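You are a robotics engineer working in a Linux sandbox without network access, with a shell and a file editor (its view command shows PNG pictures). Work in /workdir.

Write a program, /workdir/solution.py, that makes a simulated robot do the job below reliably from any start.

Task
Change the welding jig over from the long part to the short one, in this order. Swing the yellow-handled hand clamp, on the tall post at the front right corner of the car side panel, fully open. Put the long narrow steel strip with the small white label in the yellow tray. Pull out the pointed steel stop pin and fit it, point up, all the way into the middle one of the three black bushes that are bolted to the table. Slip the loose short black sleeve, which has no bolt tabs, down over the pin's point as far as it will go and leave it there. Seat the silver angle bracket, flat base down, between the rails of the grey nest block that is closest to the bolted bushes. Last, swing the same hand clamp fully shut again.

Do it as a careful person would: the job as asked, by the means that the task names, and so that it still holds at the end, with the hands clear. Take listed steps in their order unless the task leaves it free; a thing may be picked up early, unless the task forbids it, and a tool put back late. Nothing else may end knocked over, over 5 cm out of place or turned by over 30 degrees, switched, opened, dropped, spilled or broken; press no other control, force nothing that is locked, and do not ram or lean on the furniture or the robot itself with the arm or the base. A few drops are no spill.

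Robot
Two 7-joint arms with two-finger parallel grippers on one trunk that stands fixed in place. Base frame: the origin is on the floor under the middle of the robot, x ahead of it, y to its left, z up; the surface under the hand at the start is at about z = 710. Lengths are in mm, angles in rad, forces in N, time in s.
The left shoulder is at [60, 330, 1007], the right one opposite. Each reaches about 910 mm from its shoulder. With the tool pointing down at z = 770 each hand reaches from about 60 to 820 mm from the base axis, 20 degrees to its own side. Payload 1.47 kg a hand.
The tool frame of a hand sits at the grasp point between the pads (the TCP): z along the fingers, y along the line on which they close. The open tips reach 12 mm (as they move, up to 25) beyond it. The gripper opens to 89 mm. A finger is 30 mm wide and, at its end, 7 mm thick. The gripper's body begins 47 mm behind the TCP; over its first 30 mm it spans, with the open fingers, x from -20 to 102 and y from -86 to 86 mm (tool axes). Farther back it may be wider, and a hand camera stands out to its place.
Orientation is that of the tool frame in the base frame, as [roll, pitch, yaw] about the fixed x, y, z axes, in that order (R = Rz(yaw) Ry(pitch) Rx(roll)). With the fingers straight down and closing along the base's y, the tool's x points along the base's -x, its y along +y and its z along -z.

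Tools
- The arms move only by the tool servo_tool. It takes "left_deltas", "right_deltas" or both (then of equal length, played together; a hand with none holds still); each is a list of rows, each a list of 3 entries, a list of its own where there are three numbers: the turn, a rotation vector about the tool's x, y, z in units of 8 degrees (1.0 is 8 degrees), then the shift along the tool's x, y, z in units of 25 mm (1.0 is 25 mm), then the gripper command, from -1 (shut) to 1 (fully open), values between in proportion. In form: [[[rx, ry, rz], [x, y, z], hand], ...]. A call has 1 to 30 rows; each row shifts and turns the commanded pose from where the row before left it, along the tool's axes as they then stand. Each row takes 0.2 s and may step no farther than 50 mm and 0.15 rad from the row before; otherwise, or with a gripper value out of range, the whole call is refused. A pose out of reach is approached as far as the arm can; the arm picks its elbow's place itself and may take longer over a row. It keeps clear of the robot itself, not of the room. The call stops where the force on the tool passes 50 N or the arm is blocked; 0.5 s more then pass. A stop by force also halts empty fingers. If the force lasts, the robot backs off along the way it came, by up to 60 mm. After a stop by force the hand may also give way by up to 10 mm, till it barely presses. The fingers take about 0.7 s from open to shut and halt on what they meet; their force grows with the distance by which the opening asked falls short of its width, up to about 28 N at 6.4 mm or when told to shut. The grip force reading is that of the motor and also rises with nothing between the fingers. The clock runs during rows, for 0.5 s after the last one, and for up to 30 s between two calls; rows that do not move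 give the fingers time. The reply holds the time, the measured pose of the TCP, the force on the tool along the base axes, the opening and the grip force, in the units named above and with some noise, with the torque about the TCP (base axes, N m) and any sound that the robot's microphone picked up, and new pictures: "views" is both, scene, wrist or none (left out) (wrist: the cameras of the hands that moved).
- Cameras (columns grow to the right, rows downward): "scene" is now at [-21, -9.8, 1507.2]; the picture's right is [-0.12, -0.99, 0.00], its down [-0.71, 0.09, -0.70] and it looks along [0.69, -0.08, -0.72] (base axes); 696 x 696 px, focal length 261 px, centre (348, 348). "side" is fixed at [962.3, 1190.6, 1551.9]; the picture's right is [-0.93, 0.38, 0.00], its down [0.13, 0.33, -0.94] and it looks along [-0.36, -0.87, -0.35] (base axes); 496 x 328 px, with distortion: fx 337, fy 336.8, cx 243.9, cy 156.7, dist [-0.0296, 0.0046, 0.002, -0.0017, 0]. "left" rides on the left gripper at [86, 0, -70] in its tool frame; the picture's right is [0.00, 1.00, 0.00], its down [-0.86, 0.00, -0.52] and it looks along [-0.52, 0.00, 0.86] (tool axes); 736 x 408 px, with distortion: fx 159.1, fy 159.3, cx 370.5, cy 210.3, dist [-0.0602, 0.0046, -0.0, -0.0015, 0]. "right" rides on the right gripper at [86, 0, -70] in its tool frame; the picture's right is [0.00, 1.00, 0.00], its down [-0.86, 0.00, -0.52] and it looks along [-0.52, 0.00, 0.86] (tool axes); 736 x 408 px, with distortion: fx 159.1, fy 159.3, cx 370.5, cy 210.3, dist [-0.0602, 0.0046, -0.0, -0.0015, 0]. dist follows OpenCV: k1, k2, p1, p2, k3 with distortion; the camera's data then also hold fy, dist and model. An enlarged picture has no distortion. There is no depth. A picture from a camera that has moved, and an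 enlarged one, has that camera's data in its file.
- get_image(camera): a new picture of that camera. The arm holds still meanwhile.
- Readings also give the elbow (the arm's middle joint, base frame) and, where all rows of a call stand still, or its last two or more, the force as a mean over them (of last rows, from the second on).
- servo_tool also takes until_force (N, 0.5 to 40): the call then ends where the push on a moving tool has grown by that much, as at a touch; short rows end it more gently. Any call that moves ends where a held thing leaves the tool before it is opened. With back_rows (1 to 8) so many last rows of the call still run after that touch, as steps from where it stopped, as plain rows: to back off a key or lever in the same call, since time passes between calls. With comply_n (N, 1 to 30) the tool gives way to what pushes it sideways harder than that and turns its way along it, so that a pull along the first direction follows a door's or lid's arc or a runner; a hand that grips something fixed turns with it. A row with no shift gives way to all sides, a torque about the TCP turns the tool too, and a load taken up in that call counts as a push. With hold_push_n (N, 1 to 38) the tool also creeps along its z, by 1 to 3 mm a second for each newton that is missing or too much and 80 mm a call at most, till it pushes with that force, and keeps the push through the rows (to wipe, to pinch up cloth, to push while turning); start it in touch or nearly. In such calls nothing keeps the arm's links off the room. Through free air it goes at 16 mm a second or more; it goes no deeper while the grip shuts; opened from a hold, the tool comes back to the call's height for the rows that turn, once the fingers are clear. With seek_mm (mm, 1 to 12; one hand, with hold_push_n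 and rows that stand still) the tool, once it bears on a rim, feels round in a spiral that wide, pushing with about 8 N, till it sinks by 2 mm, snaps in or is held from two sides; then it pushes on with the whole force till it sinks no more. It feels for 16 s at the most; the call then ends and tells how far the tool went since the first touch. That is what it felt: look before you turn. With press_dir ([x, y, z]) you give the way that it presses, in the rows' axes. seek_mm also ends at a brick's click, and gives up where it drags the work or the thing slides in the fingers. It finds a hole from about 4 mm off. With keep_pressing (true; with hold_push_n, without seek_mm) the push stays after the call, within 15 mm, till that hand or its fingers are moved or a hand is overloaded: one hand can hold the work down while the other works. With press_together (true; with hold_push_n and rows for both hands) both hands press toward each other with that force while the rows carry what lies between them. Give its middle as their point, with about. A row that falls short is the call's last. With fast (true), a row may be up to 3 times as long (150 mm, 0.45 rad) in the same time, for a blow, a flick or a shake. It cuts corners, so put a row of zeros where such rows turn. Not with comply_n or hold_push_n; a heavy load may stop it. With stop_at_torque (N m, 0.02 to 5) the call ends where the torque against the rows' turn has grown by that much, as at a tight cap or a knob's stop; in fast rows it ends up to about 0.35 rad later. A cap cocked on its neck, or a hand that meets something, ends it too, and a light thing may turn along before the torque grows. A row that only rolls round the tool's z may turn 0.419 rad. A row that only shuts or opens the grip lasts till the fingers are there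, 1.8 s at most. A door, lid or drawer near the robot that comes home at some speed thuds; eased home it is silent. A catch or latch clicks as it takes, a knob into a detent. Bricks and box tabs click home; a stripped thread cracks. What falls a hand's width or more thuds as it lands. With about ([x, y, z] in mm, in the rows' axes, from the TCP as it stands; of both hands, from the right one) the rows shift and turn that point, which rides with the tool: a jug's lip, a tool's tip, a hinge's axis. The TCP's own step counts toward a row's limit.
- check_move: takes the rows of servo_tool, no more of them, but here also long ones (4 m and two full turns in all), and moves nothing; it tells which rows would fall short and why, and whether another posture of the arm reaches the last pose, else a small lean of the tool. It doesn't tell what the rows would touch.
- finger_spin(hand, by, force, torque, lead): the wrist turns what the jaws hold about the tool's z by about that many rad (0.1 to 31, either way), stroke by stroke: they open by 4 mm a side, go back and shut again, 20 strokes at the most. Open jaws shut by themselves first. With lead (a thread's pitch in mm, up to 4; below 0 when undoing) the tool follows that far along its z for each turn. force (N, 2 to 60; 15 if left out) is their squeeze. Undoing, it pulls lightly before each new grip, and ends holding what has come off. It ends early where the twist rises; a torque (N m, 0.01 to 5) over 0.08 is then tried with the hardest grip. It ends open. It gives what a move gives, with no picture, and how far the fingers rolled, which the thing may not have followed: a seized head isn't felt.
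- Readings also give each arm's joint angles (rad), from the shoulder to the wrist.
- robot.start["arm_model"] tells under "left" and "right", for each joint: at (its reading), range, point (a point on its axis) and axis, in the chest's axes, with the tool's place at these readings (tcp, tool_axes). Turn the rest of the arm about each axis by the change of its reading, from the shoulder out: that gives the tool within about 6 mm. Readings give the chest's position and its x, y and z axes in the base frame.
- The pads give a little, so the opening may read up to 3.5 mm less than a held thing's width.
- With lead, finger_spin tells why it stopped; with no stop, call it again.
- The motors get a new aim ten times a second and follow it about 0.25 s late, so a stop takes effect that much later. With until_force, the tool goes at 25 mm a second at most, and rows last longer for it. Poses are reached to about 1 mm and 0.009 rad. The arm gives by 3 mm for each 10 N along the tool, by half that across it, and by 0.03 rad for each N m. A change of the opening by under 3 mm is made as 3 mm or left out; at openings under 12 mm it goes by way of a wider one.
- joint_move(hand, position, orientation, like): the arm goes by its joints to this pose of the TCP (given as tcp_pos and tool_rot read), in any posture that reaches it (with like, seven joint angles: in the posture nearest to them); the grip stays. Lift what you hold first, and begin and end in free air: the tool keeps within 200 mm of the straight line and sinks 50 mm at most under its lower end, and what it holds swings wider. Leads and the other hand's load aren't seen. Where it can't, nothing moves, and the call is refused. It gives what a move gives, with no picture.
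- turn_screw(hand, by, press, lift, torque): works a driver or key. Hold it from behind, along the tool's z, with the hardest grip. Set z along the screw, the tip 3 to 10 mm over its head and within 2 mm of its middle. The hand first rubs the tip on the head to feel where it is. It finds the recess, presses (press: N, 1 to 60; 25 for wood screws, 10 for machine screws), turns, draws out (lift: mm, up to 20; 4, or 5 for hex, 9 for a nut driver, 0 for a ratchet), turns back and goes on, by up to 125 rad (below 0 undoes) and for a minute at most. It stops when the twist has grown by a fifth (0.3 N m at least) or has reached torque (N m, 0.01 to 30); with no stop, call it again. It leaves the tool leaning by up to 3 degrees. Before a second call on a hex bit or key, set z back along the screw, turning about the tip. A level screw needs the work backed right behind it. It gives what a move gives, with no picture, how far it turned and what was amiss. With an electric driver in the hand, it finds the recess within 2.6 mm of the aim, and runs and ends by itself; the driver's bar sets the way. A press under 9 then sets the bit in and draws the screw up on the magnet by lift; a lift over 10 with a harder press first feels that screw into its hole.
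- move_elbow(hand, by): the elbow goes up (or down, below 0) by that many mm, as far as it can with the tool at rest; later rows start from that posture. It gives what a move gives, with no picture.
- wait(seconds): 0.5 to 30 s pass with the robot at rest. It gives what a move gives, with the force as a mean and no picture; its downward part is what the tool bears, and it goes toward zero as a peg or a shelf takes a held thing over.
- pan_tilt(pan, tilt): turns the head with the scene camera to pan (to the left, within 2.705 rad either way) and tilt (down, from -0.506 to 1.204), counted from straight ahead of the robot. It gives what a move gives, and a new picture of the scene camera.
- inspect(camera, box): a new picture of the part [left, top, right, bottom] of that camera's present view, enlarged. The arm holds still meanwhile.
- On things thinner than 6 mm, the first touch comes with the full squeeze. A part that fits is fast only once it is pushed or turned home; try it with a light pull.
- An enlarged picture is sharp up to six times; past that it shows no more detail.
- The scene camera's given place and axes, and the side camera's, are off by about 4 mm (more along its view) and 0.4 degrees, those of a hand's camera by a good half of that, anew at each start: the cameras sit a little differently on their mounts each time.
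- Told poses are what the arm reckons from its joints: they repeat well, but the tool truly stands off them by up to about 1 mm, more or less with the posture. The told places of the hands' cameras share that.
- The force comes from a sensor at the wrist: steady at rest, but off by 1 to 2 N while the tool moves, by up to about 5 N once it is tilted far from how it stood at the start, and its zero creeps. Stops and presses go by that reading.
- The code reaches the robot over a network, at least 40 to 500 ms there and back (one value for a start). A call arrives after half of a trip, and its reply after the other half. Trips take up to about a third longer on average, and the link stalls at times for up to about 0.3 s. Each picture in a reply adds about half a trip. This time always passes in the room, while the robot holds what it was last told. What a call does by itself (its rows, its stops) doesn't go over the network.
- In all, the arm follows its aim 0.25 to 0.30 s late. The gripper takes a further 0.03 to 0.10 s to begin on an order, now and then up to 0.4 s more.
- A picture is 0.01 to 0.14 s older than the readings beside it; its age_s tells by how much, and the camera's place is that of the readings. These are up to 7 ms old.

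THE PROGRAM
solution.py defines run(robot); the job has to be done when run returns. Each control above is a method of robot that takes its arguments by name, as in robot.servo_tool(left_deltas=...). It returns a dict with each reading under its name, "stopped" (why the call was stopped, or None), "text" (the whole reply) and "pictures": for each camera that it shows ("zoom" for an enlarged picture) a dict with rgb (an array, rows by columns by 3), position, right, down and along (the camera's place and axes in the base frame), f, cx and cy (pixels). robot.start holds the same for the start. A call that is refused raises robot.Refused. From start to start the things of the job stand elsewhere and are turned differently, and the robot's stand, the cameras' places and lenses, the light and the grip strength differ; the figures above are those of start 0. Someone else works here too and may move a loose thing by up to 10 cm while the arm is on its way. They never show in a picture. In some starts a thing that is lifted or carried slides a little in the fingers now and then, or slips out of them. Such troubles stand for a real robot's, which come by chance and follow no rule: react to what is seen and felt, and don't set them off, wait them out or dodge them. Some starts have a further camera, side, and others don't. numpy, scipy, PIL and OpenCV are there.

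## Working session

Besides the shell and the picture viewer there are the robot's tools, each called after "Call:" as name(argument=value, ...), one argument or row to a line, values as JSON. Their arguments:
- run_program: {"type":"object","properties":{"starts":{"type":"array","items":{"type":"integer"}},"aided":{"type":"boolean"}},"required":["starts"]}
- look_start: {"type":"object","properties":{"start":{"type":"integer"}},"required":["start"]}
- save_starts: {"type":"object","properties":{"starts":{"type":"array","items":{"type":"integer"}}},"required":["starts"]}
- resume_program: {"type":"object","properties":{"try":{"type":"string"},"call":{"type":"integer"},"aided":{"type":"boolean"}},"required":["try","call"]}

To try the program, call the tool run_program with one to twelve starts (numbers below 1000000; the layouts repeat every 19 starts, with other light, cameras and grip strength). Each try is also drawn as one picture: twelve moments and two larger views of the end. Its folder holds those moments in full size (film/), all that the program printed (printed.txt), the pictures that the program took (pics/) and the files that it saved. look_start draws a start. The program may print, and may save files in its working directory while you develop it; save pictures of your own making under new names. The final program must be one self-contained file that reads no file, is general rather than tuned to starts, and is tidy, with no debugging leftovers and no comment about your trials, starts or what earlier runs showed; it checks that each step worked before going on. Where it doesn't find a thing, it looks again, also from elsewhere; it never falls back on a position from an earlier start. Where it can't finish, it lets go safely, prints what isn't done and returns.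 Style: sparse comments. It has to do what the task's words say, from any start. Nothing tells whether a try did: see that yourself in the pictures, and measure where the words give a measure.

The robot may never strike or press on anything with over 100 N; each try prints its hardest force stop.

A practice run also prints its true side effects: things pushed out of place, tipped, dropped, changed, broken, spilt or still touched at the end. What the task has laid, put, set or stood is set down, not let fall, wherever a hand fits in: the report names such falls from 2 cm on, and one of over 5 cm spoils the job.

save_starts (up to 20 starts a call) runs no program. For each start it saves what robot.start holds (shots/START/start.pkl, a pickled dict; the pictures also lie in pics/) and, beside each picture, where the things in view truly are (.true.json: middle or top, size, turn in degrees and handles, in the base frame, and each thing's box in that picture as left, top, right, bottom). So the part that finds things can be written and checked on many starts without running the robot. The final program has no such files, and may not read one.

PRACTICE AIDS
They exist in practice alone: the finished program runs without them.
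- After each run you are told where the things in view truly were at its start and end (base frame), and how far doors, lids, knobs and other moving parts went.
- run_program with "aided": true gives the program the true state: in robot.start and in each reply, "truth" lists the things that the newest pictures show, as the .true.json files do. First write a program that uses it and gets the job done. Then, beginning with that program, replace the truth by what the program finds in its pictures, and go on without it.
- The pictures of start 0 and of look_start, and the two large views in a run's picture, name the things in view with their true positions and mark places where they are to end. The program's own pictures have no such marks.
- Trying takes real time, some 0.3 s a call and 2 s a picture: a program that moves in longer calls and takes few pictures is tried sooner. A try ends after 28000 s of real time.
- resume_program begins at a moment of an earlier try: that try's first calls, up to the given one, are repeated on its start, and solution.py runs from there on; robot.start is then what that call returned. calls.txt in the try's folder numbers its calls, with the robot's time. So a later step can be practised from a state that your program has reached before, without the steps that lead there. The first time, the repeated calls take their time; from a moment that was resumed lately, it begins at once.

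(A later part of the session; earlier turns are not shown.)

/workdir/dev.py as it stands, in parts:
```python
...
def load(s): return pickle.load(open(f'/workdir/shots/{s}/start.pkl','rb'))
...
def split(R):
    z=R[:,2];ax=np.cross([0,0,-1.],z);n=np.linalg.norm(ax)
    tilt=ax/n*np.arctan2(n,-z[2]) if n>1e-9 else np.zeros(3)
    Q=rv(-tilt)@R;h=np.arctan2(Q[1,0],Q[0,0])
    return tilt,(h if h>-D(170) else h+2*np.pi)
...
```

View /workdir/v/a.png

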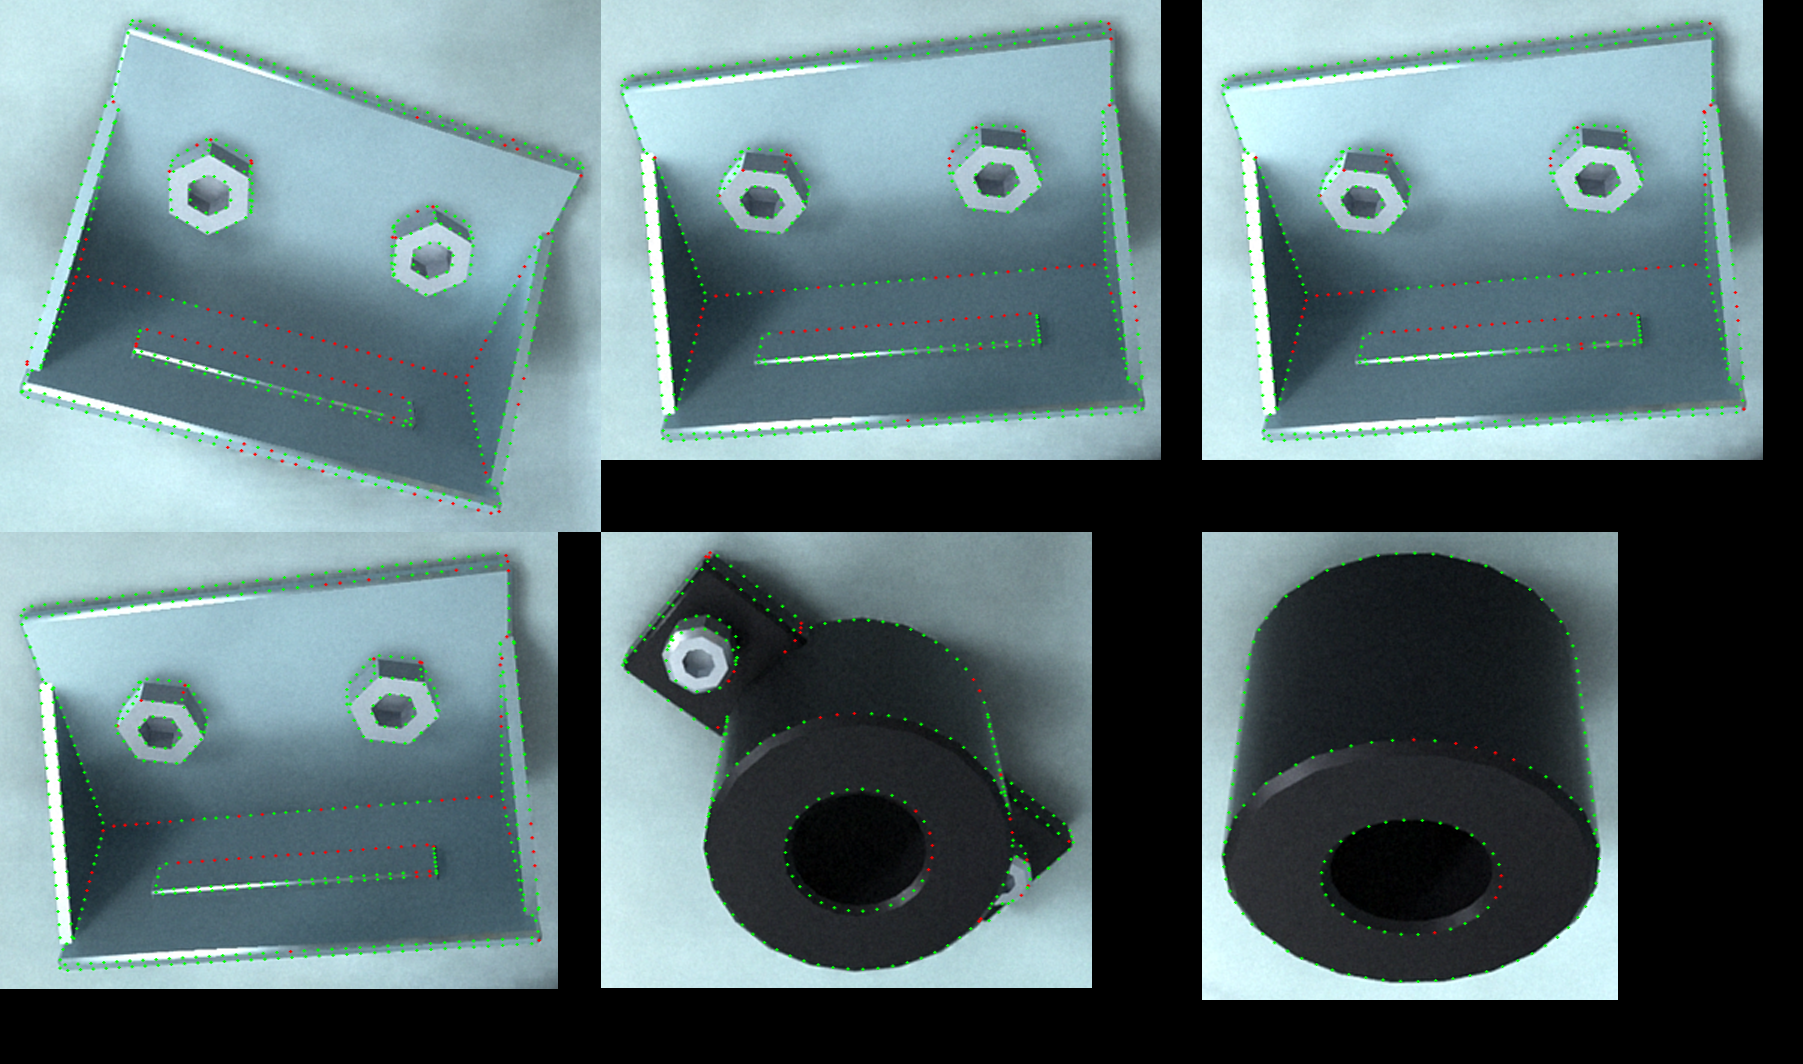

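```bash
cd /workdir; grep " l mv" runs/006_start2/printed.txt | tr -s ' ' | cut -c1-90 | head -11; python3 -c "
import pickle,numpy as np
from dev import *
L=pickle.load(open('runs/006_start2/photos.pkl','rb'))
for l in L[:10]: print(l['p'],np.degrees(split(l['R'])[0]),np.degrees(split(l['R'])[1]))
print(load(2)['left_joint angles'],load(2)['right_joint angles'],load(2)['arm_model']['left']['range'])
for s in range(19): print(s,load(s)['left_joint angles'],load(s)['right_joint angles'])
"
```

```text
2.5 l mv [ 0.9 0.1 -0.3] [ 0.07 -0.13 0.12] p [419.1 329.9 900.3] f [-0.3 0.1 0.5] tq [-0.
6.0 l mv [-0.2 0.6 0.2] [ 0.07 -0.13 0. ] p [401.2 362.4 789.8] f [0. 0. 0.2] tq [ 0.01 -0
10.0 l mv [-3.01 4.42 0.1 ] [ -2.52 -6.15 -17.31] p [395.1 371.3 789.9] f [-0.2 0.1 0.1] t
12.9 l mv [ 5.8 -8.3 0.1] [ 9.55 0.75 -62.67] p [395.2 371.3 789.9] f [0. 0.2 0.3] tq [-0.
15.8 l mv [18.62 0.51 1.1 ] [ -7.5 -2.91 -107.32] p [395.1 371.4 788.9] f [-0.2 0.3 0.4] t
18.7 l mv [ 5.8 -8.3 1. ] [ 8.8 -8.32 -152.39] p [395.2 371.3 789. ] f [-0.2 0.3 0. ] tq [
21.7 l mv [ 14.81 -21.02 1. ] [ 9.72 -3.96 162.3 ] p [395.1 371.3 789. ] f [-0.5 0.3 0. ] 
25.8 l mv [ 6.5 -8.1 1.9] [ -0.29 10.58 116.94] p [394.5 371.1 788.1] f [-0.3 0.4 0.1] tq 
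29.8 l mv [ -6.22 -17.91 3. ] [ 3.45 -7.65 72.49] p [394.5 372. 787. ] f [0. 0.2 0.5] tq [
33.9 l mv [ -8.5 -245. -0.1] [ 3.36 8.62 77.46] p [394.5 372. 787.1] f [-0.4 0.3 0. ] tq [
36.8 l mv [ 1.28 -255.5 0.1 ] [ 10.99 -4.37 167.72] p [394.7 370.6 786.9] f [-0.4 0.2 0. ]
[419.5 330.4 899.8] [-0.02  0.    0.  ] 169.99657781531525
[401.4 362.3 790.3] [-0.02  0.    0.  ] 169.99657781531525
[395.1 371.5 789.8] [-7.38 -5.34 -0.  ] 142.8069508235409
[395.2 371.4 789.9] [-7.38 -5.34 -0.  ] 142.8069508235409
[395.1 371.2 789. ] [-7.38 -5.34 -0.  ] 142.8069508235409
[395.2 371.2 789. ] [-7.41 -4.81 -0.  ] 142.79136495477852
[395.2 371.3 789. ] [-7.41 -4.81 -0.  ] 142.79136495477852
[394.5 371.1 788.1] [-7.41 -4.81 -0.  ] 142.79136495477852
[394.5 372.  787.1] [-7.39 -4.33 -0.  ] 142.89674513713362
[394.5 372.  787.1] [-7.43 -4.26 -0.  ] 142.3810831215159
[1.52, -0.895, -0.571, 1.693, -0.541, 2.183, -2.335] [1.054, -0.702, -0.497, 1.73, -0.353, 2.025, -2.639] [[-3.05433, 3.05433], [-2.02458, 2.05949], [-3.05433, 3.05433], [-0.05236, 3.15905], [-3.05433, 3.05433], [-1.65806, 3.10669], [-3.05433, 3.05433]]
0 [-1.059, -0.702, 0.499, 1.731, 0.353, 2.028, 2.634] [1.054, -0.7, -0.497, 1.73, -0.349, 2.025, -2.639]
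1 [1.513, -0.892, -0.572, 1.693, -0.534, 2.182, -2.337] [1.052, -0.702, -0.497, 1.731, -0.351, 2.025, -2.639]
2 [1.52, -0.895, -0.571, 1.693, -0.541, 2.183, -2.335] [1.054, -0.702, -0.497, 1.73, -0.353, 2.025, -2.639]
3 [-1.059, -0.702, 0.499, 1.73, 0.351, 2.026, 2.635] [1.054, -0.702, -0.497, 1.731, -0.349, 2.025, -2.639]
4 [1.518, -0.895, -0.571, 1.693, -0.541, 2.183, -2.335] [1.054, -0.702, -0.496, 1.73, -0.351, 2.025, -2.639]
5 [1.518, -0.895, -0.569, 1.693, -0.541, 2.182, -2.335] [1.054, -0.702, -0.497, 1.73, -0.351, 2.025, -2.639]
6 [1.52, -0.895, -0.571, 1.693, -0.541, 2.183, -2.335] [1.054, -0.702, -0.497, 1.731, -0.351, 2.025, -2.639]
7 [1.52, -0.895, -0.571, 1.693, -0.541, 2.182, -2.335] [1.054, -0.702, -0.497, 1.731, -0.351, 2.025, -2.639]
8 [1.518, -0.895, -0.571, 1.693, -0.541, 2.183, -2.335] [1.054, -0.7, -0.497, 1.731, -0.351, 2.025, -2.641]
9 [-1.059, -0.703, 0.499, 1.73, 0.351, 2.026, 2.635] [1.054, -0.702, -0.497, 1.73, -0.351, 2.023, -2.639]
10 [1.52, -0.895, -0.571, 1.693, -0.541, 2.183, -2.335] [1.054, -0.702, -0.497, 1.731, -0.353, 2.025, -2.639]
11 [1.52, -0.895, -0.569, 1.691, -0.541, 2.183, -2.335] [1.054, -0.703, -0.497, 1.731, -0.351, 2.026, -2.641]
12 [1.522, -0.895, -0.569, 1.693, -0.541, 2.185, -2.334] [1.056, -0.702, -0.499, 1.731, -0.349, 2.025, -2.639]
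13 [1.52, -0.897, -0.571, 1.693, -0.541, 2.183, -2.334] [1.054, -0.7, -0.497, 1.73, -0.351, 2.025, -2.639]
14 [1.52, -0.895, -0.571, 1.695, -0.541, 2.183, -2.335] [1.054, -0.7, -0.497, 1.731, -0.351, 2.025, -2.641]
15 [1.52, -0.895, -0.569, 1.693, -0.541, 2.183, -2.335] [1.056, -0.703, -0.496, 1.73, -0.351, 2.025, -2.639]
16 [1.52, -0.895, -0.569, 1.693, -0.541, 2.183, -2.335] [1.054, -0.703, -0.496, 1.73, -0.351, 2.025, -2.639]
17 [1.518, -0.895, -0.571, 1.693, -0.541, 2.183, -2.335] [1.054, -0.702, -0.497, 1.73, -0.349, 2.025, -2.639]
18 [1.518, -0.895, -0.571, 1.693, -0.541, 2.183, -2.335] [1.052, -0.702, -0.497, 1.731, -0.351, 2.025, -2.639]
```

```bash
cd /workdir; ls; ls runs src; cat src/10_geom.py
```

```text
__pycache__
dev.py
devv.py
m1.json
m1.py
m1b.json
m1b.py
m1c.json
m1c.py
m2.json
m2.py
m3.json
m3.py
mont.py
pics
runs
shots
solution.py
src
start0
v
runs:
002_start0
003_start0
004_start0
005_start0
006_start2

src:
10_geom.py
30_vision.py
import cv2
import numpy as np
from scipy.spatial import ConvexHull
from scipy.spatial.transform import Rotation

X, Y, Z = np.eye(3)
rad = np.radians


# ---------------------------------------------------------------- geometry

def unit(v):
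    v = np.asarray(v, float)
    return v / (np.linalg.norm(v, axis=-1, keepdims=True) + 1e-12)


def length(v):
    return float(np.linalg.norm(v))


def turn(v):
    return Rotation.from_rotvec(v).as_matrix()


def rotvec(R):
    return Rotation.from_matrix(R).as_rotvec()


def azimuth(v):
    return float(np.arctan2(v[1], v[0]))


def angle(a, b):
    return float(np.arccos(np.clip(unit(a) @ unit(b), -1, 1)))


def upright(axis):
    """The least rotation that takes axis to the vertical."""
    return turn(unit(np.cross(axis, Z)) * angle(axis, Z))


class Pose:
    def __init__(self, p=(0, 0, 0), R=np.eye(3)):
        self.p, self.R = np.array(p, float), np.array(R, float)

    def __matmul__(self, other):
        return Pose(self.at(other.p), self.R @ other.R)

    def __add__(self, shift):
        return Pose(self.p + shift, self.R)

    def at(self, points):
        return np.asarray(points, float) @ self.R.T + self.p

    def local(self, points):
        return (np.asarray(points, float) - self.p) @ self.R

    def inverse(self):
        return Pose(self.local([0, 0, 0]), self.R.T)

    def turned(self, v, about):
        R = turn(v)
        return Pose(about + R @ (self.p - about), R @ self.R)


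def ring(radius, count, phase=0.0):
    a = phase + np.arange(count) * 2 * np.pi / count
    return radius * np.c_[np.cos(a), np.sin(a), np.zeros(count)]


class Shape:
    """A part as convex solids, which hide things, and edge samples, which are sought in pictures."""

    def __init__(self, spacing=2.3):
        self.spacing = spacing
        self.solids, self.cones, self.corners = [], [], np.zeros((0, 3))
        self.points, self.tangents = np.zeros((0, 3)), np.zeros((0, 3))

    def mark(self, points, tangents):
        self.points = np.vstack([self.points, points])
        self.tangents = np.vstack([self.tangents, np.broadcast_to(unit(tangents), points.shape)])

    def samples(self, a, b):
        count = int(length(b - a) / self.spacing) + 1
        return a + (np.arange(count)[:, None] + 0.5) / count * (b - a)

    def outline(self, corners, closed=True):
        corners = np.array(corners, float)
        for a, b in zip(corners if closed else corners[:-1], np.roll(corners, -1, 0)):
            self.mark(self.samples(a, b), b - a)
        return self

    def circle(self, radius, z, frame=Pose()):
        points = ring(radius, int(2 * np.pi * radius / self.spacing) + 6)
        self.mark(frame.at(points + z * Z), np.cross(Z, points) @ frame.R.T)
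        return self

    def solid(self, corners):
        self.solids.append(np.unique(ConvexHull(corners).equations.round(5), axis=0))
        self.corners = np.vstack([self.corners, corners])
        return self

    def prism(self, base, rise):
        base = np.array(base, float)
        self.outline(base).outline(base + rise)
        for corner in base:
            self.outline([corner, corner + rise], closed=False)
        return self.solid(np.vstack([base, base + rise]))

    def box(self, xs, ys, zs):
        base = [(xs[i], ys[j], zs[0]) for i, j in ((0, 0), (1, 0), (1, 1), (0, 1))]
        return self.prism(base, Z * (zs[1] - zs[0]))

    def lathe(self, profile, frame=Pose(), smooth=()):
        """A turned solid from (radius, z) pairs; those listed in smooth make no edge."""
        for i, (radius, z) in enumerate(profile):
            if i not in smooth:
                self.circle(radius, z, frame)
        self.cones += [(frame, *a, *b) for a, b in zip(profile, profile[1:])]
        return self.solid(frame.at(np.vstack([ring(radius, 20) + z * Z for radius, z in profile])))

    def without_seams(self):
        side = unit(np.cross(self.tangents, [0.3, 0.5, 0.8]))
        other = np.cross(self.tangents, side)
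        filled = sum(self.holds(self.points + 0.3 * (c * side + s * other)).astype(int) for c, s, _ in ring(1, 24, 0.1))
        return self.keep((filled != 12) & (filled != 24))

    def keep(self, which):
        self.points, self.tangents = self.points[which], self.tangents[which]
        return self

    def holds(self, points, margin=0.0):
        return np.any([(points @ s[:, :3].T + s[:, 3]).max(1) < margin for s in self.solids], axis=0)

    def hides(self, points, eye, margin=-0.12):
        hidden = np.zeros(len(points), bool)
        for s in self.solids:
            start = points @ s[:, :3].T + s[:, 3] - margin
            slope = (eye - points) @ s[:, :3].T + 1e-9
            cross = -start / slope
            enter = np.where(slope < 0, cross, 0).max(1)
            leave = np.where(slope > 0, cross, 1).min(1)
            hidden |= np.maximum(enter, 0) < np.minimum(leave, 1)
        return hidden

    def edges(self, eye):
        """The edge samples and silhouettes that show from eye, in the part's own axes."""
        points, tangents = [self.points], [self.tangents]
        for frame, r0, z0, r1, z1 in self.cones:
            e = frame.local(eye)
            reach = (r0 + (r1 - r0) * (e[2] - z0) / (z1 - z0)) / (length(e[:2]) + 1e-9)
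            for sign in (-1, 1) if abs(reach) < 1 else ():
                out = ring(1, 1, azimuth(e) + sign * np.arccos(reach))[0]
                a, b = frame.at([r0 * out + z0 * Z, r1 * out + z1 * Z])
                points.append(self.samples(a, b))
                tangents.append(np.tile(unit(b - a), (len(points[-1]), 1)))
        points, tangents = np.vstack(points), np.vstack(tangents)
        shown = ~self.hides(points, eye) & (np.abs(np.sum(unit(eye - points) * tangents, 1)) < 0.97)
        return points[shown], tangents[shown]
```

```bash
cd /workdir; cat src/30_vision.py; cat dev.py; cat devv.py; cat mont.py
```

```text
# ---------------------------------------------------------------- pictures

class View:
    """A picture with its camera; blinds are (shape, pose) pairs that stand in the way."""

    def __init__(self, picture, mount=Pose(), blinds=()):
        self.rgb = np.ascontiguousarray(picture["rgb"])
        axes = np.column_stack([picture["right"], picture["down"], picture["along"]])
        self.camera = Pose(picture["position"], turn(rotvec(axes))) @ mount
        self.focal = np.array([picture["f"], picture.get("fy", picture["f"])])
        self.centre = np.array([picture["cx"], picture["cy"]]) - 0.5
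        self.distortion = picture.get("dist")
        self.size = np.array(self.rgb.shape[1::-1])
        self.blinds = list(blinds)
        self.maps = {}

    def project(self, points):
        c = self.camera.local(points)
        xy = c[..., :2] / np.maximum(c[..., 2:], 1e-3)
        if self.distortion is not None:
            k1, k2, p1, p2, k3 = self.distortion
            r2 = np.minimum(np.sum(xy * xy, -1, keepdims=True), 12)
            p = np.array([p2, p1])
            xy = xy * (1 + r2 * (k1 + r2 * (k2 + r2 * k3)) + 2 * (xy @ p)[..., None]) + r2 * p
        return xy * self.focal + self.centre

    def ray(self, pixel):
        return unit(self.camera.R @ np.r_[(pixel - self.centre) / self.focal, 1])

    def covers(self, pixels, border=2):
        return np.all((pixels > border) & (pixels < self.size - 1 - border), axis=-1)

    def clear(self, points):
        free = self.covers(self.project(points))
        for shape, pose in self.blinds:
            free &= ~shape.hides(pose.local(points), pose.local(self.camera.p), 0.6)
        return free

    def scale(self, point):
        """Pixels to the millimetre at point."""
        return self.focal[0] / max(self.camera.local(point)[2], 20)

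    def colours(self, points):
        return sample(self.rgb, self.project(points)[None])[0].astype(float)

    def gradients(self, blur):
        """Colour gradients in units of what grain and the table's mottling give."""
        if blur not in self.maps:
            image = cv2.GaussianBlur(self.rgb.astype(np.float32), (0, 0), blur)
            gx, gy = (cv2.Sobel(image, -1, *d, scale=1 / 8) for d in ((1, 0), (0, 1)))
            grain = np.median(np.sqrt(np.sum(gx * gx + gy * gy, 2)))
            floor = 1.5 * grain + (0.012 * cv2.blur(image.mean(2), (7, 7)) + 0.3) / blur
            self.maps[blur] = gx / floor[..., None], gy / floor[..., None]
        return self.maps[blur]

    def responses(self, step):
        """For eight directions of its normal, how surely an edge passes within step pixels."""
        key = ("responses", step)
        if key not in self.maps:
            gx, gy = self.gradients(1.0 if step < 5 else 1.5)
            layers = []
            for c, s, _ in ring(1, 16)[:8].astype(np.float32):
                across, along = (np.sqrt(np.sum(g * g, 2)) for g in (c * gx + s * gy, c * gy - s * gx))
                layer = cv2.blur(np.clip((across - 2 * along) / 2 - 0.3, 0, 1), (2, 2))
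                layers.append(cv2.blur(cv2.dilate(layer, np.ones((step, step))), (step, step)))
            self.maps[key] = np.array(layers)
        return self.maps[key]

    def edges(self, shape, pose):
        points, tangents = shape.edges(pose.local(self.camera.p))
        points, tangents = pose.at(points), tangents @ pose.R.T
        free = self.clear(points)
        points, tangents = points[free], tangents[free]
        pixels = self.project(points)
        along = unit(self.project(points + 0.1 * tangents) - pixels)
        return points, pixels, along[:, ::-1] * [1, -1]

    def offsets(self, pixels, normals, reach):
        """The distance along each normal to the likeliest edge, and how sure that edge is."""
        steps = np.arange(-np.ceil(reach) - 1, np.ceil(reach) + 1.1, 0.5)
        grid = pixels[:, None] + steps[:, None] * normals[:, None]
        gx, gy = (sample(g, grid) for g in self.gradients(1.0))
        nx, ny = normals.T[:, :, None, None]
        across, along = (np.linalg.norm(g, axis=2) for g in (nx * gx + ny * gy, nx * gy - ny * gx))
        before, middle, after = across[:, :-2], across[:, 1:-1], across[:, 2:]
        peak = (middle >= before) & (middle > after) & (middle > 1.5 * along[:, 1:-1])
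        sure = np.clip(middle - 0.7, 0, 1) * peak
        best = np.argmax(sure * middle ** 0.3 * np.exp(-(steps[1:-1] / reach) ** 2), 1)
        a, b, c, sure = (v[np.arange(len(best)), best] for v in (before, middle, after, sure))
        return steps[1:-1][best] + np.clip(0.25 * (a - c) / (a - 2 * b + c - 1e-6), -0.5, 0.5), sure


def sample(image, grid):
    return cv2.remap(image, grid.astype(np.float32), None, cv2.INTER_LINEAR, borderMode=cv2.BORDER_REPLICATE)


def refine(views, shape, pose, spread, axes=np.eye(3), reach=3.0, prior=None):
    """Pulls a shape onto the edges in the views. Spread bounds three shifts (mm) and turns (degrees) along axes.

    Gives the pose and the share of its edges that were found.
    """
    prior = prior or pose
    spread = np.maximum(np.r_[spread[:3], rad(spread[3:])], 1e-6)
    support = 0.0
    for band in np.r_[np.geomspace(reach, 0.6, 6), 0.6, 0.6]:
        rows = [np.diag(1 / spread)]
        misses = [np.r_[(prior.p - pose.p) @ axes, rotvec(prior.R @ pose.R.T) @ axes] / spread]
        found = []
        for view in views:
            points, pixels, normals = view.edges(shape, pose)
            if len(points) < 8:
                continue
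            width = max(band * view.scale(pose.p), 1.6)
            offsets, sure = view.offsets(pixels, normals, width)
            moves = list(axes.T) + [np.cross(a, points - pose.p) for a in axes.T]
            slopes = np.column_stack([np.sum((view.project(points + 1e-3 * m) - pixels) * normals, 1) for m in moves])
            weight = np.sqrt(sure / (1 + (2.5 * offsets / width) ** 2)) / (0.7 * width)
            rows.append(1e3 * slopes * weight[:, None])
            misses.append(offsets * weight)
            found.append(sure * (np.abs(offsets) < width))
        if not found:
            return pose, 0.0
        step = np.linalg.lstsq(np.vstack(rows) * spread, np.concatenate(misses), rcond=None)[0] * spread
        pose = Pose(pose.p + axes @ step[:3], turn(axes @ step[3:]) @ pose.R)
        support = float(np.concatenate(found).mean())
    return pose, support


def search(view, shape, starts, shifts, step, count=3):
    """Tries each start pose at each shift, step mm apart; gives the few that match the edges best."""
    pixel_step = int(np.clip(step * view.scale(starts[0].p), 1, 15)) | 1
    layers = view.responses(pixel_step)
    found = []
    for start in starts:
        points, tangents = shape.edges(start.local(view.camera.p))
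        thin = slice(None, None, len(points) // 130 + 1)
        points, tangents = start.at(points[thin]), tangents[thin] @ start.R.T
        along = view.project(points + 0.1 * tangents) - view.project(points)
        layer = np.rint(np.arctan2(-along[:, 0], along[:, 1]) * 8 / np.pi).astype(int) % 8
        pixels = np.rint(view.project(points + shifts[:, None])).astype(int)
        u, v = np.clip(pixels[..., 0], 0, view.size[0] - 1), np.clip(pixels[..., 1], 0, view.size[1] - 1)
        shown = view.open()[v, u]
        scores = np.sum(layers[layer, v, u] * shown, 1) / (shown.sum(1) + 0.3 * (~shown).sum(1) + 1)
        found += [(scores[i], start + shifts[i]) for i in np.argsort(-scores)[:3]]
    best = []
    for _, pose in sorted(found, key=lambda f: -f[0]):
        if all(length(pose.p - b.p) > 2.5 * step or length(rotvec(pose.R @ b.R.T)) > 0.3 for b in best):
            best.append(pose)
        if len(best) == count:
            break
    return best


import numpy as np, pickle, json, glob, cv2
from scipy.spatial.transform import Rotation as Rot
from scipy.optimize import least_squares
np.set_printoptions(precision=2, suppress=True, linewidth=160)
def rv(v): return Rot.from_rotvec(v).as_matrix()
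def unit(v): v=np.asarray(v,float); return v/np.linalg.norm(v)
def rz(a): return rv([0,0,a])
DOWN=np.diag([-1.,1,-1])
def tool(yaw,lean=0.):
    # lean>0: fingers point outward along heading yaw
    return rz(yaw)@rv([0,-lean,0])@DOWN
class Kin:
    def __init__(s,start,h):
        m=start['arm_model'][h]; s.at=np.array(m['at']); s.rng=np.array(m['range'])
        c=np.array(start['chest position'])
        s.pt=np.array(m['point'])+c; s.ax=np.array([unit(a) for a in m['axis']]); s.tcp=np.array(m['tcp'])+c; s.R=np.array(m['tool_axes']).T
    def fk(s,q):
        R=np.eye(3);t=np.zeros(3);P=[];A=[]
        for i in range(7):
            p=R@s.pt[i]+t;a=R@s.ax[i];P.append(p);A.append(a)
            Q=rv(a*(q[i]-s.at[i]));R=Q@R;t=Q@(t-p)+p
        return R@s.tcp+t,R@s.R,np.array(P),np.array(A)
    def ik(s,p,R,q0,it=100):
        q=np.array(q0,float)
        for k in range(it):
            x,Q,P,A=s.fk(q)
            e=np.r_[p-x,300*Rot.from_matrix(R@Q.T).as_rotvec()]
            if np.linalg.norm(e)<.2: break
            J=np.vstack([np.cross(A,x-P).T,300*A.T])
            dq=J.T@np.linalg.solve(J@J.T+100*np.eye(6),e)
            dq*=min(1,.3/np.abs(dq).max())
            q=np.clip(q+dq,s.rng[:,0]+.03,s.rng[:,1]-.03)
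        return q,np.linalg.norm(e)
def load(s): return pickle.load(open(f'/workdir/shots/{s}/start.pkl','rb'))
def truth(s):
    d={}
    for f in glob.glob(f'/workdir/shots/{s%19}/pics/*.true.json'):
        for t in json.load(open(f))['things']: d[t['name']]=t
    return d
def loadpic(f):
    d=json.load(open(f.replace('.png','.json')))
    d={k:(np.array(v,float) if isinstance(v,list) else v) for k,v in d.items()}
    d['rgb']=cv2.imread(f)[...,::-1].copy(); return d
class Arm:
    def __init__(s,robot,h):
        s.r=robot;s.h=h;s.g=1.;s.upd(robot.start)
    def upd(s,o):
        s.o=o;h=s.h
        s.p=np.array(o[h+'_tcp_pos'],float);s.R=Rot.from_euler('xyz',o[h+'_tool_rot']).as_matrix()
        s.f=np.array(o[h+'_wrist_force']);s.t=np.array(o[h+'_ft_torque']);s.open=o[h+'_opening'];s.q=np.array(o[h+'_joint angles'])
    def rows(s,wps,step=40,turn=.12):
        p,R=s.p,s.R;out=[]
        for P,Q in wps:
            P=np.array(P,float);Q=R if Q is None else Q
            w=Rot.from_matrix(R.T@Q).as_rotvec()
            n=int(max(1,np.ceil(max(np.linalg.norm(P-p)/step,np.linalg.norm(w)/turn))))
            d=(P-p)/n
            for k in range(n):
                out.append([list(w/n/np.radians(8)),list(R.T@d/25),s.g]);R=R@rv(w/n)
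            p=P
        return out
    def play(s,rows,**kw):
        for i in range(0,len(rows),30):
            o=s.r.servo_tool(**{s.h+'_deltas':rows[i:i+30]},**kw);s.upd(o)
            if o['stopped']: break
        return o
    def go(s,p,R=None,step=40,turn=.12,**kw):
        o=s.play(s.rows([(p,R)],step,turn),**kw)
        s.log('go',np.array(p)-s.p,None if R is None else np.degrees(Rot.from_matrix(R@s.R.T).as_rotvec()));return o
    def grip(s,g,**kw):
        s.g=g;o=s.play([[[0,0,0],[0,0,0],g]],**kw);s.log('grip',g);return o
    def log(s,*a):
        print(f"{s.o['t']:.1f}",s.h[0],*a,'p',s.p,'f',s.f,'tq',s.t,'o',s.open,s.o[s.h+'_grip_force'],s.o['stopped'] or '',[l for l in s.o['text'].split('\n') if 'sound' in l or 'hear' in l] or '')
def projd(p,X):
    d=np.asarray(X,float)-p['position'];z=d@p['along'];x=d@p['right']/z;y=d@p['down']/z
    if 'dist' in p:
        k1,k2,p1,p2,k3=p['dist'];r=x*x+y*y;g=1+k1*r+k2*r*r+k3*r**3
        x,y=x*g+2*p1*x*y+p2*(r+2*x*x),y*g+p1*(r+2*y*y)+2*p2*x*y
    return np.stack([p['cx']+p['f']*x,p['cy']+p.get('fy',p['f'])*y],-1)
def handcam(a):
    c=dict(a.r.start['pictures'][a.h]);c['position']=a.p+a.R@[86,0,-70];c['right']=a.R@[0,1,0];c['down']=a.R@[-.857,0,-.515];c['along']=a.R@[-.515,0,.857];return c
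def zoom(a,X,k=4):
    u,v=projd(handcam(a),X);w,h=368/k,204/k
    u=np.clip(u,w,736-w);v=np.clip(v,h,408-h)
    o=a.r.inspect(camera=a.h,box=[int(u-w),int(v-h),int(u+w),int(v+h)]);return o['pictures']['zoom']
FLIP=rz(np.pi)
D=np.radians
BASE=np.diag([1.,-1,-1])
def pose(heading,lean=0.,toward=None):
    t=heading if toward is None else toward
    return rv(lean*np.array([np.sin(t),-np.cos(t),0]))@rz(heading)@BASE
def split(R):
    z=R[:,2];ax=np.cross([0,0,-1.],z);n=np.linalg.norm(ax)
    tilt=ax/n*np.arctan2(n,-z[2]) if n>1e-9 else np.zeros(3)
    Q=rv(-tilt)@R;h=np.arctan2(Q[1,0],Q[0,0])
    return tilt,(h if h>-D(170) else h+2*np.pi)
def _move(s,p,R=None,step=40,turn=.13,**kw):
    R=s.R if R is None else R;p=np.array(p,float)
    t0,h0=split(s.R);t1,h1=split(R)
    n=int(max(1,np.ceil(max(np.linalg.norm(p-s.p)/step,(np.linalg.norm(t1-t0)+abs(h1-h0))/turn))))
    w=[(s.p+(p-s.p)*k,rv(t0+(t1-t0)*k)@rz(h0+(h1-h0)*k)@BASE) for k in np.arange(1,n+1)/n]
    o=s.play(s.rows(w,49,.149),**kw)
    s.log('mv',p-s.p,np.degrees(Rot.from_matrix(R@s.R.T).as_rotvec()));return o
Arm.move=_move
def settle(a,p,R,tol=.35,n=4):
    p=np.array(p,float)
    for k in range(n):
        if np.linalg.norm(a.p-p)<tol: break
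        a.play(a.rows([(p,R)])+[[[0,0,0],[0,0,0],a.g]])
    a.log('settle',k,p-a.p,np.degrees(Rot.from_matrix(R@a.R.T).as_rotvec()))
def gv(w): return w/88.7*2-1
def tr(o,n):
    for t in o.get('truth',[]):
        if t['name']==n: return {k:v for k,v in t.items() if k not in('box','name')}
import sys,json,glob
exec(open('/workdir/src/10_geom.py').read());exec(open('/workdir/src/30_vision.py').read())
from dev import loadpic,truth
from mont import mont
def draw(view,items,k=1,crop=None):
    im=cv2.resize(view.rgb[...,::-1],None,fx=k,fy=k,interpolation=cv2.INTER_CUBIC).copy();allp=[]
    for sh,pose in items:
        pts,px,n=view.edges(sh,pose)
        if not len(px): continue
        off,sure=view.offsets(px,n,max(1.6,.6*view.scale(pose.p)));allp.append(px)
        for (u,v),s in zip((px+.5)*k-.5,sure): cv2.circle(im,(int(round(u*16)),int(round(v*16))),16,(0,255,0) if s>.3 else (0,0,255),-1,cv2.LINE_AA,4)
    if crop and allp:
        a=np.vstack(allp)*k;lo=np.maximum(a.min(0)-crop,0).astype(int);hi=(a.max(0)+crop).astype(int);im=im[lo[1]:hi[1],lo[0]:hi[0]]
    return im
def bundle(build,x0,sig,bands=(3,2,1.5,1,.7,.6,.5,.5)):
    # build(x)-> list of (view, shape, pose)
    names=list(x0);x=np.array([x0[n] for n in names],float);x00=x.copy();sg=np.array([sig.get(n,3.) for n in names])
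    for band in bands:
        base=build(dict(zip(names,x)));obs=[]
        for v,sh,po in base:
            P,T=sh.edges_all(po.local(v.camera.p));ok=~sh.hides(P,po.local(v.camera.p))&v.clear(po.at(P))
            px=v.project(po.at(P));al=unit(v.project(po.at(P+.1*T))-px);n=al[:,::-1]*[1,-1];w=max(band*v.scale(po.p),1.6)
            off,sure=v.offsets(np.clip(px,-50,2000),n,w);obs.append((px,n,off,np.sqrt(sure*ok/(1+(2.5*off/w)**2))/(.7*w),ok,sure))
        J=[]
        for i in range(len(x)):
            xx=x.copy();xx[i]+=1e-3;col=[]
            for (v,sh,po),(px,n,off,w,ok,_) in zip(build(dict(zip(names,xx))),obs):
                P,T=sh.edges_all(po.local(v.camera.p))
                col.append(np.sum((v.project(po.at(P))-px)*n,1)*1e3*w if len(P)==len(px) else 0*w)
            J.append(np.concatenate(col))
        J=np.vstack([np.array(J).T,np.diag(1/sg)]);r=np.r_[np.concatenate([o[2]*o[3] for o in obs]),(x00-x)/sg]
        x+=np.linalg.lstsq(J,r,rcond=None)[0]
    sd=np.sqrt(np.diag(np.linalg.inv(J.T@J)))
    print(' '.join(f'{n}={v:.2f}({s:.2f})' for n,v,s in zip(names,x,sd)));print('support',[round(float(o[5][o[4]].mean()),2) for o in obs])
    return dict(zip(names,x))
def edges_all(self,eye):
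    S=self.solids;self.solids=[];import copy
    points, tangents = [self.points], [self.tangents]
    for frame, r0, z0, r1, z1 in self.cones:
        e = frame.local(eye)
        reach = (r0 + (r1 - r0) * (e[2] - z0) / (z1 - z0)) / (length(e[:2]) + 1e-9)
        for sign in (-1, 1) if abs(reach) < 1 else ():
            out = ring(1, 1, azimuth(e) + sign * np.arccos(reach))[0]
            a, b = frame.at([r0 * out + z0 * Z, r1 * out + z1 * Z])
            points.append(self.samples(a, b));tangents.append(np.tile(unit(b - a), (len(points[-1]), 1)))
    self.solids=S
    return np.vstack(points), np.vstack(tangents)
Shape.edges_all=edges_all
def withmount(v,x,s=''):
    import copy
    w=copy.copy(v);w.camera=v.camera@Pose([x[s+'mx'],x[s+'my'],x[s+'mz']],turn(rad([x[s+'rx'],x[s+'ry'],x[s+'rz']])));return w
M0=dict(mx=0,my=0,mz=0,rx=0,ry=0,rz=0);MS=dict(mx=3,my=3,mz=4,rx=.3,ry=.3,rz=.3)

def pv(V,x,i,s=''):
    v=withmount(V[i],x,s);v.camera=Pose(v.camera.p+[x[f'v{i}{k}'] for k in 'xyz'],v.camera.R);return v
def addviews(x,sig,ids,s=.4):
    for i in ids:
        for k in 'xyz': x[f'v{i}{k}']=0;sig[f'v{i}{k}']=s
import sys,cv2,numpy as np
def mont(files,out,cols=3,w=None):
    ims=[cv2.imread(f) if isinstance(f,str) else f for f in files]
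    if w: ims=[cv2.resize(i,(w,int(i.shape[0]*w/i.shape[1])),interpolation=cv2.INTER_AREA) for i in ims]
    H=max(i.shape[0] for i in ims);W=max(i.shape[1] for i in ims)
    rows=(len(ims)+cols-1)//cols
    M=np.zeros((rows*H,cols*W,3),np.uint8)
    for k,i in enumerate(ims):
        M[k//cols*H:k//cols*H+i.shape[0],k%cols*W:k%cols*W+i.shape[1]]=i if i.ndim==3 else i[...,None]
    cv2.imwrite(out,M)
if __name__=='__main__':
    mont(sys.argv[3:],'v/a.png',int(sys.argv[1]),int(sys.argv[2]) or None)
```

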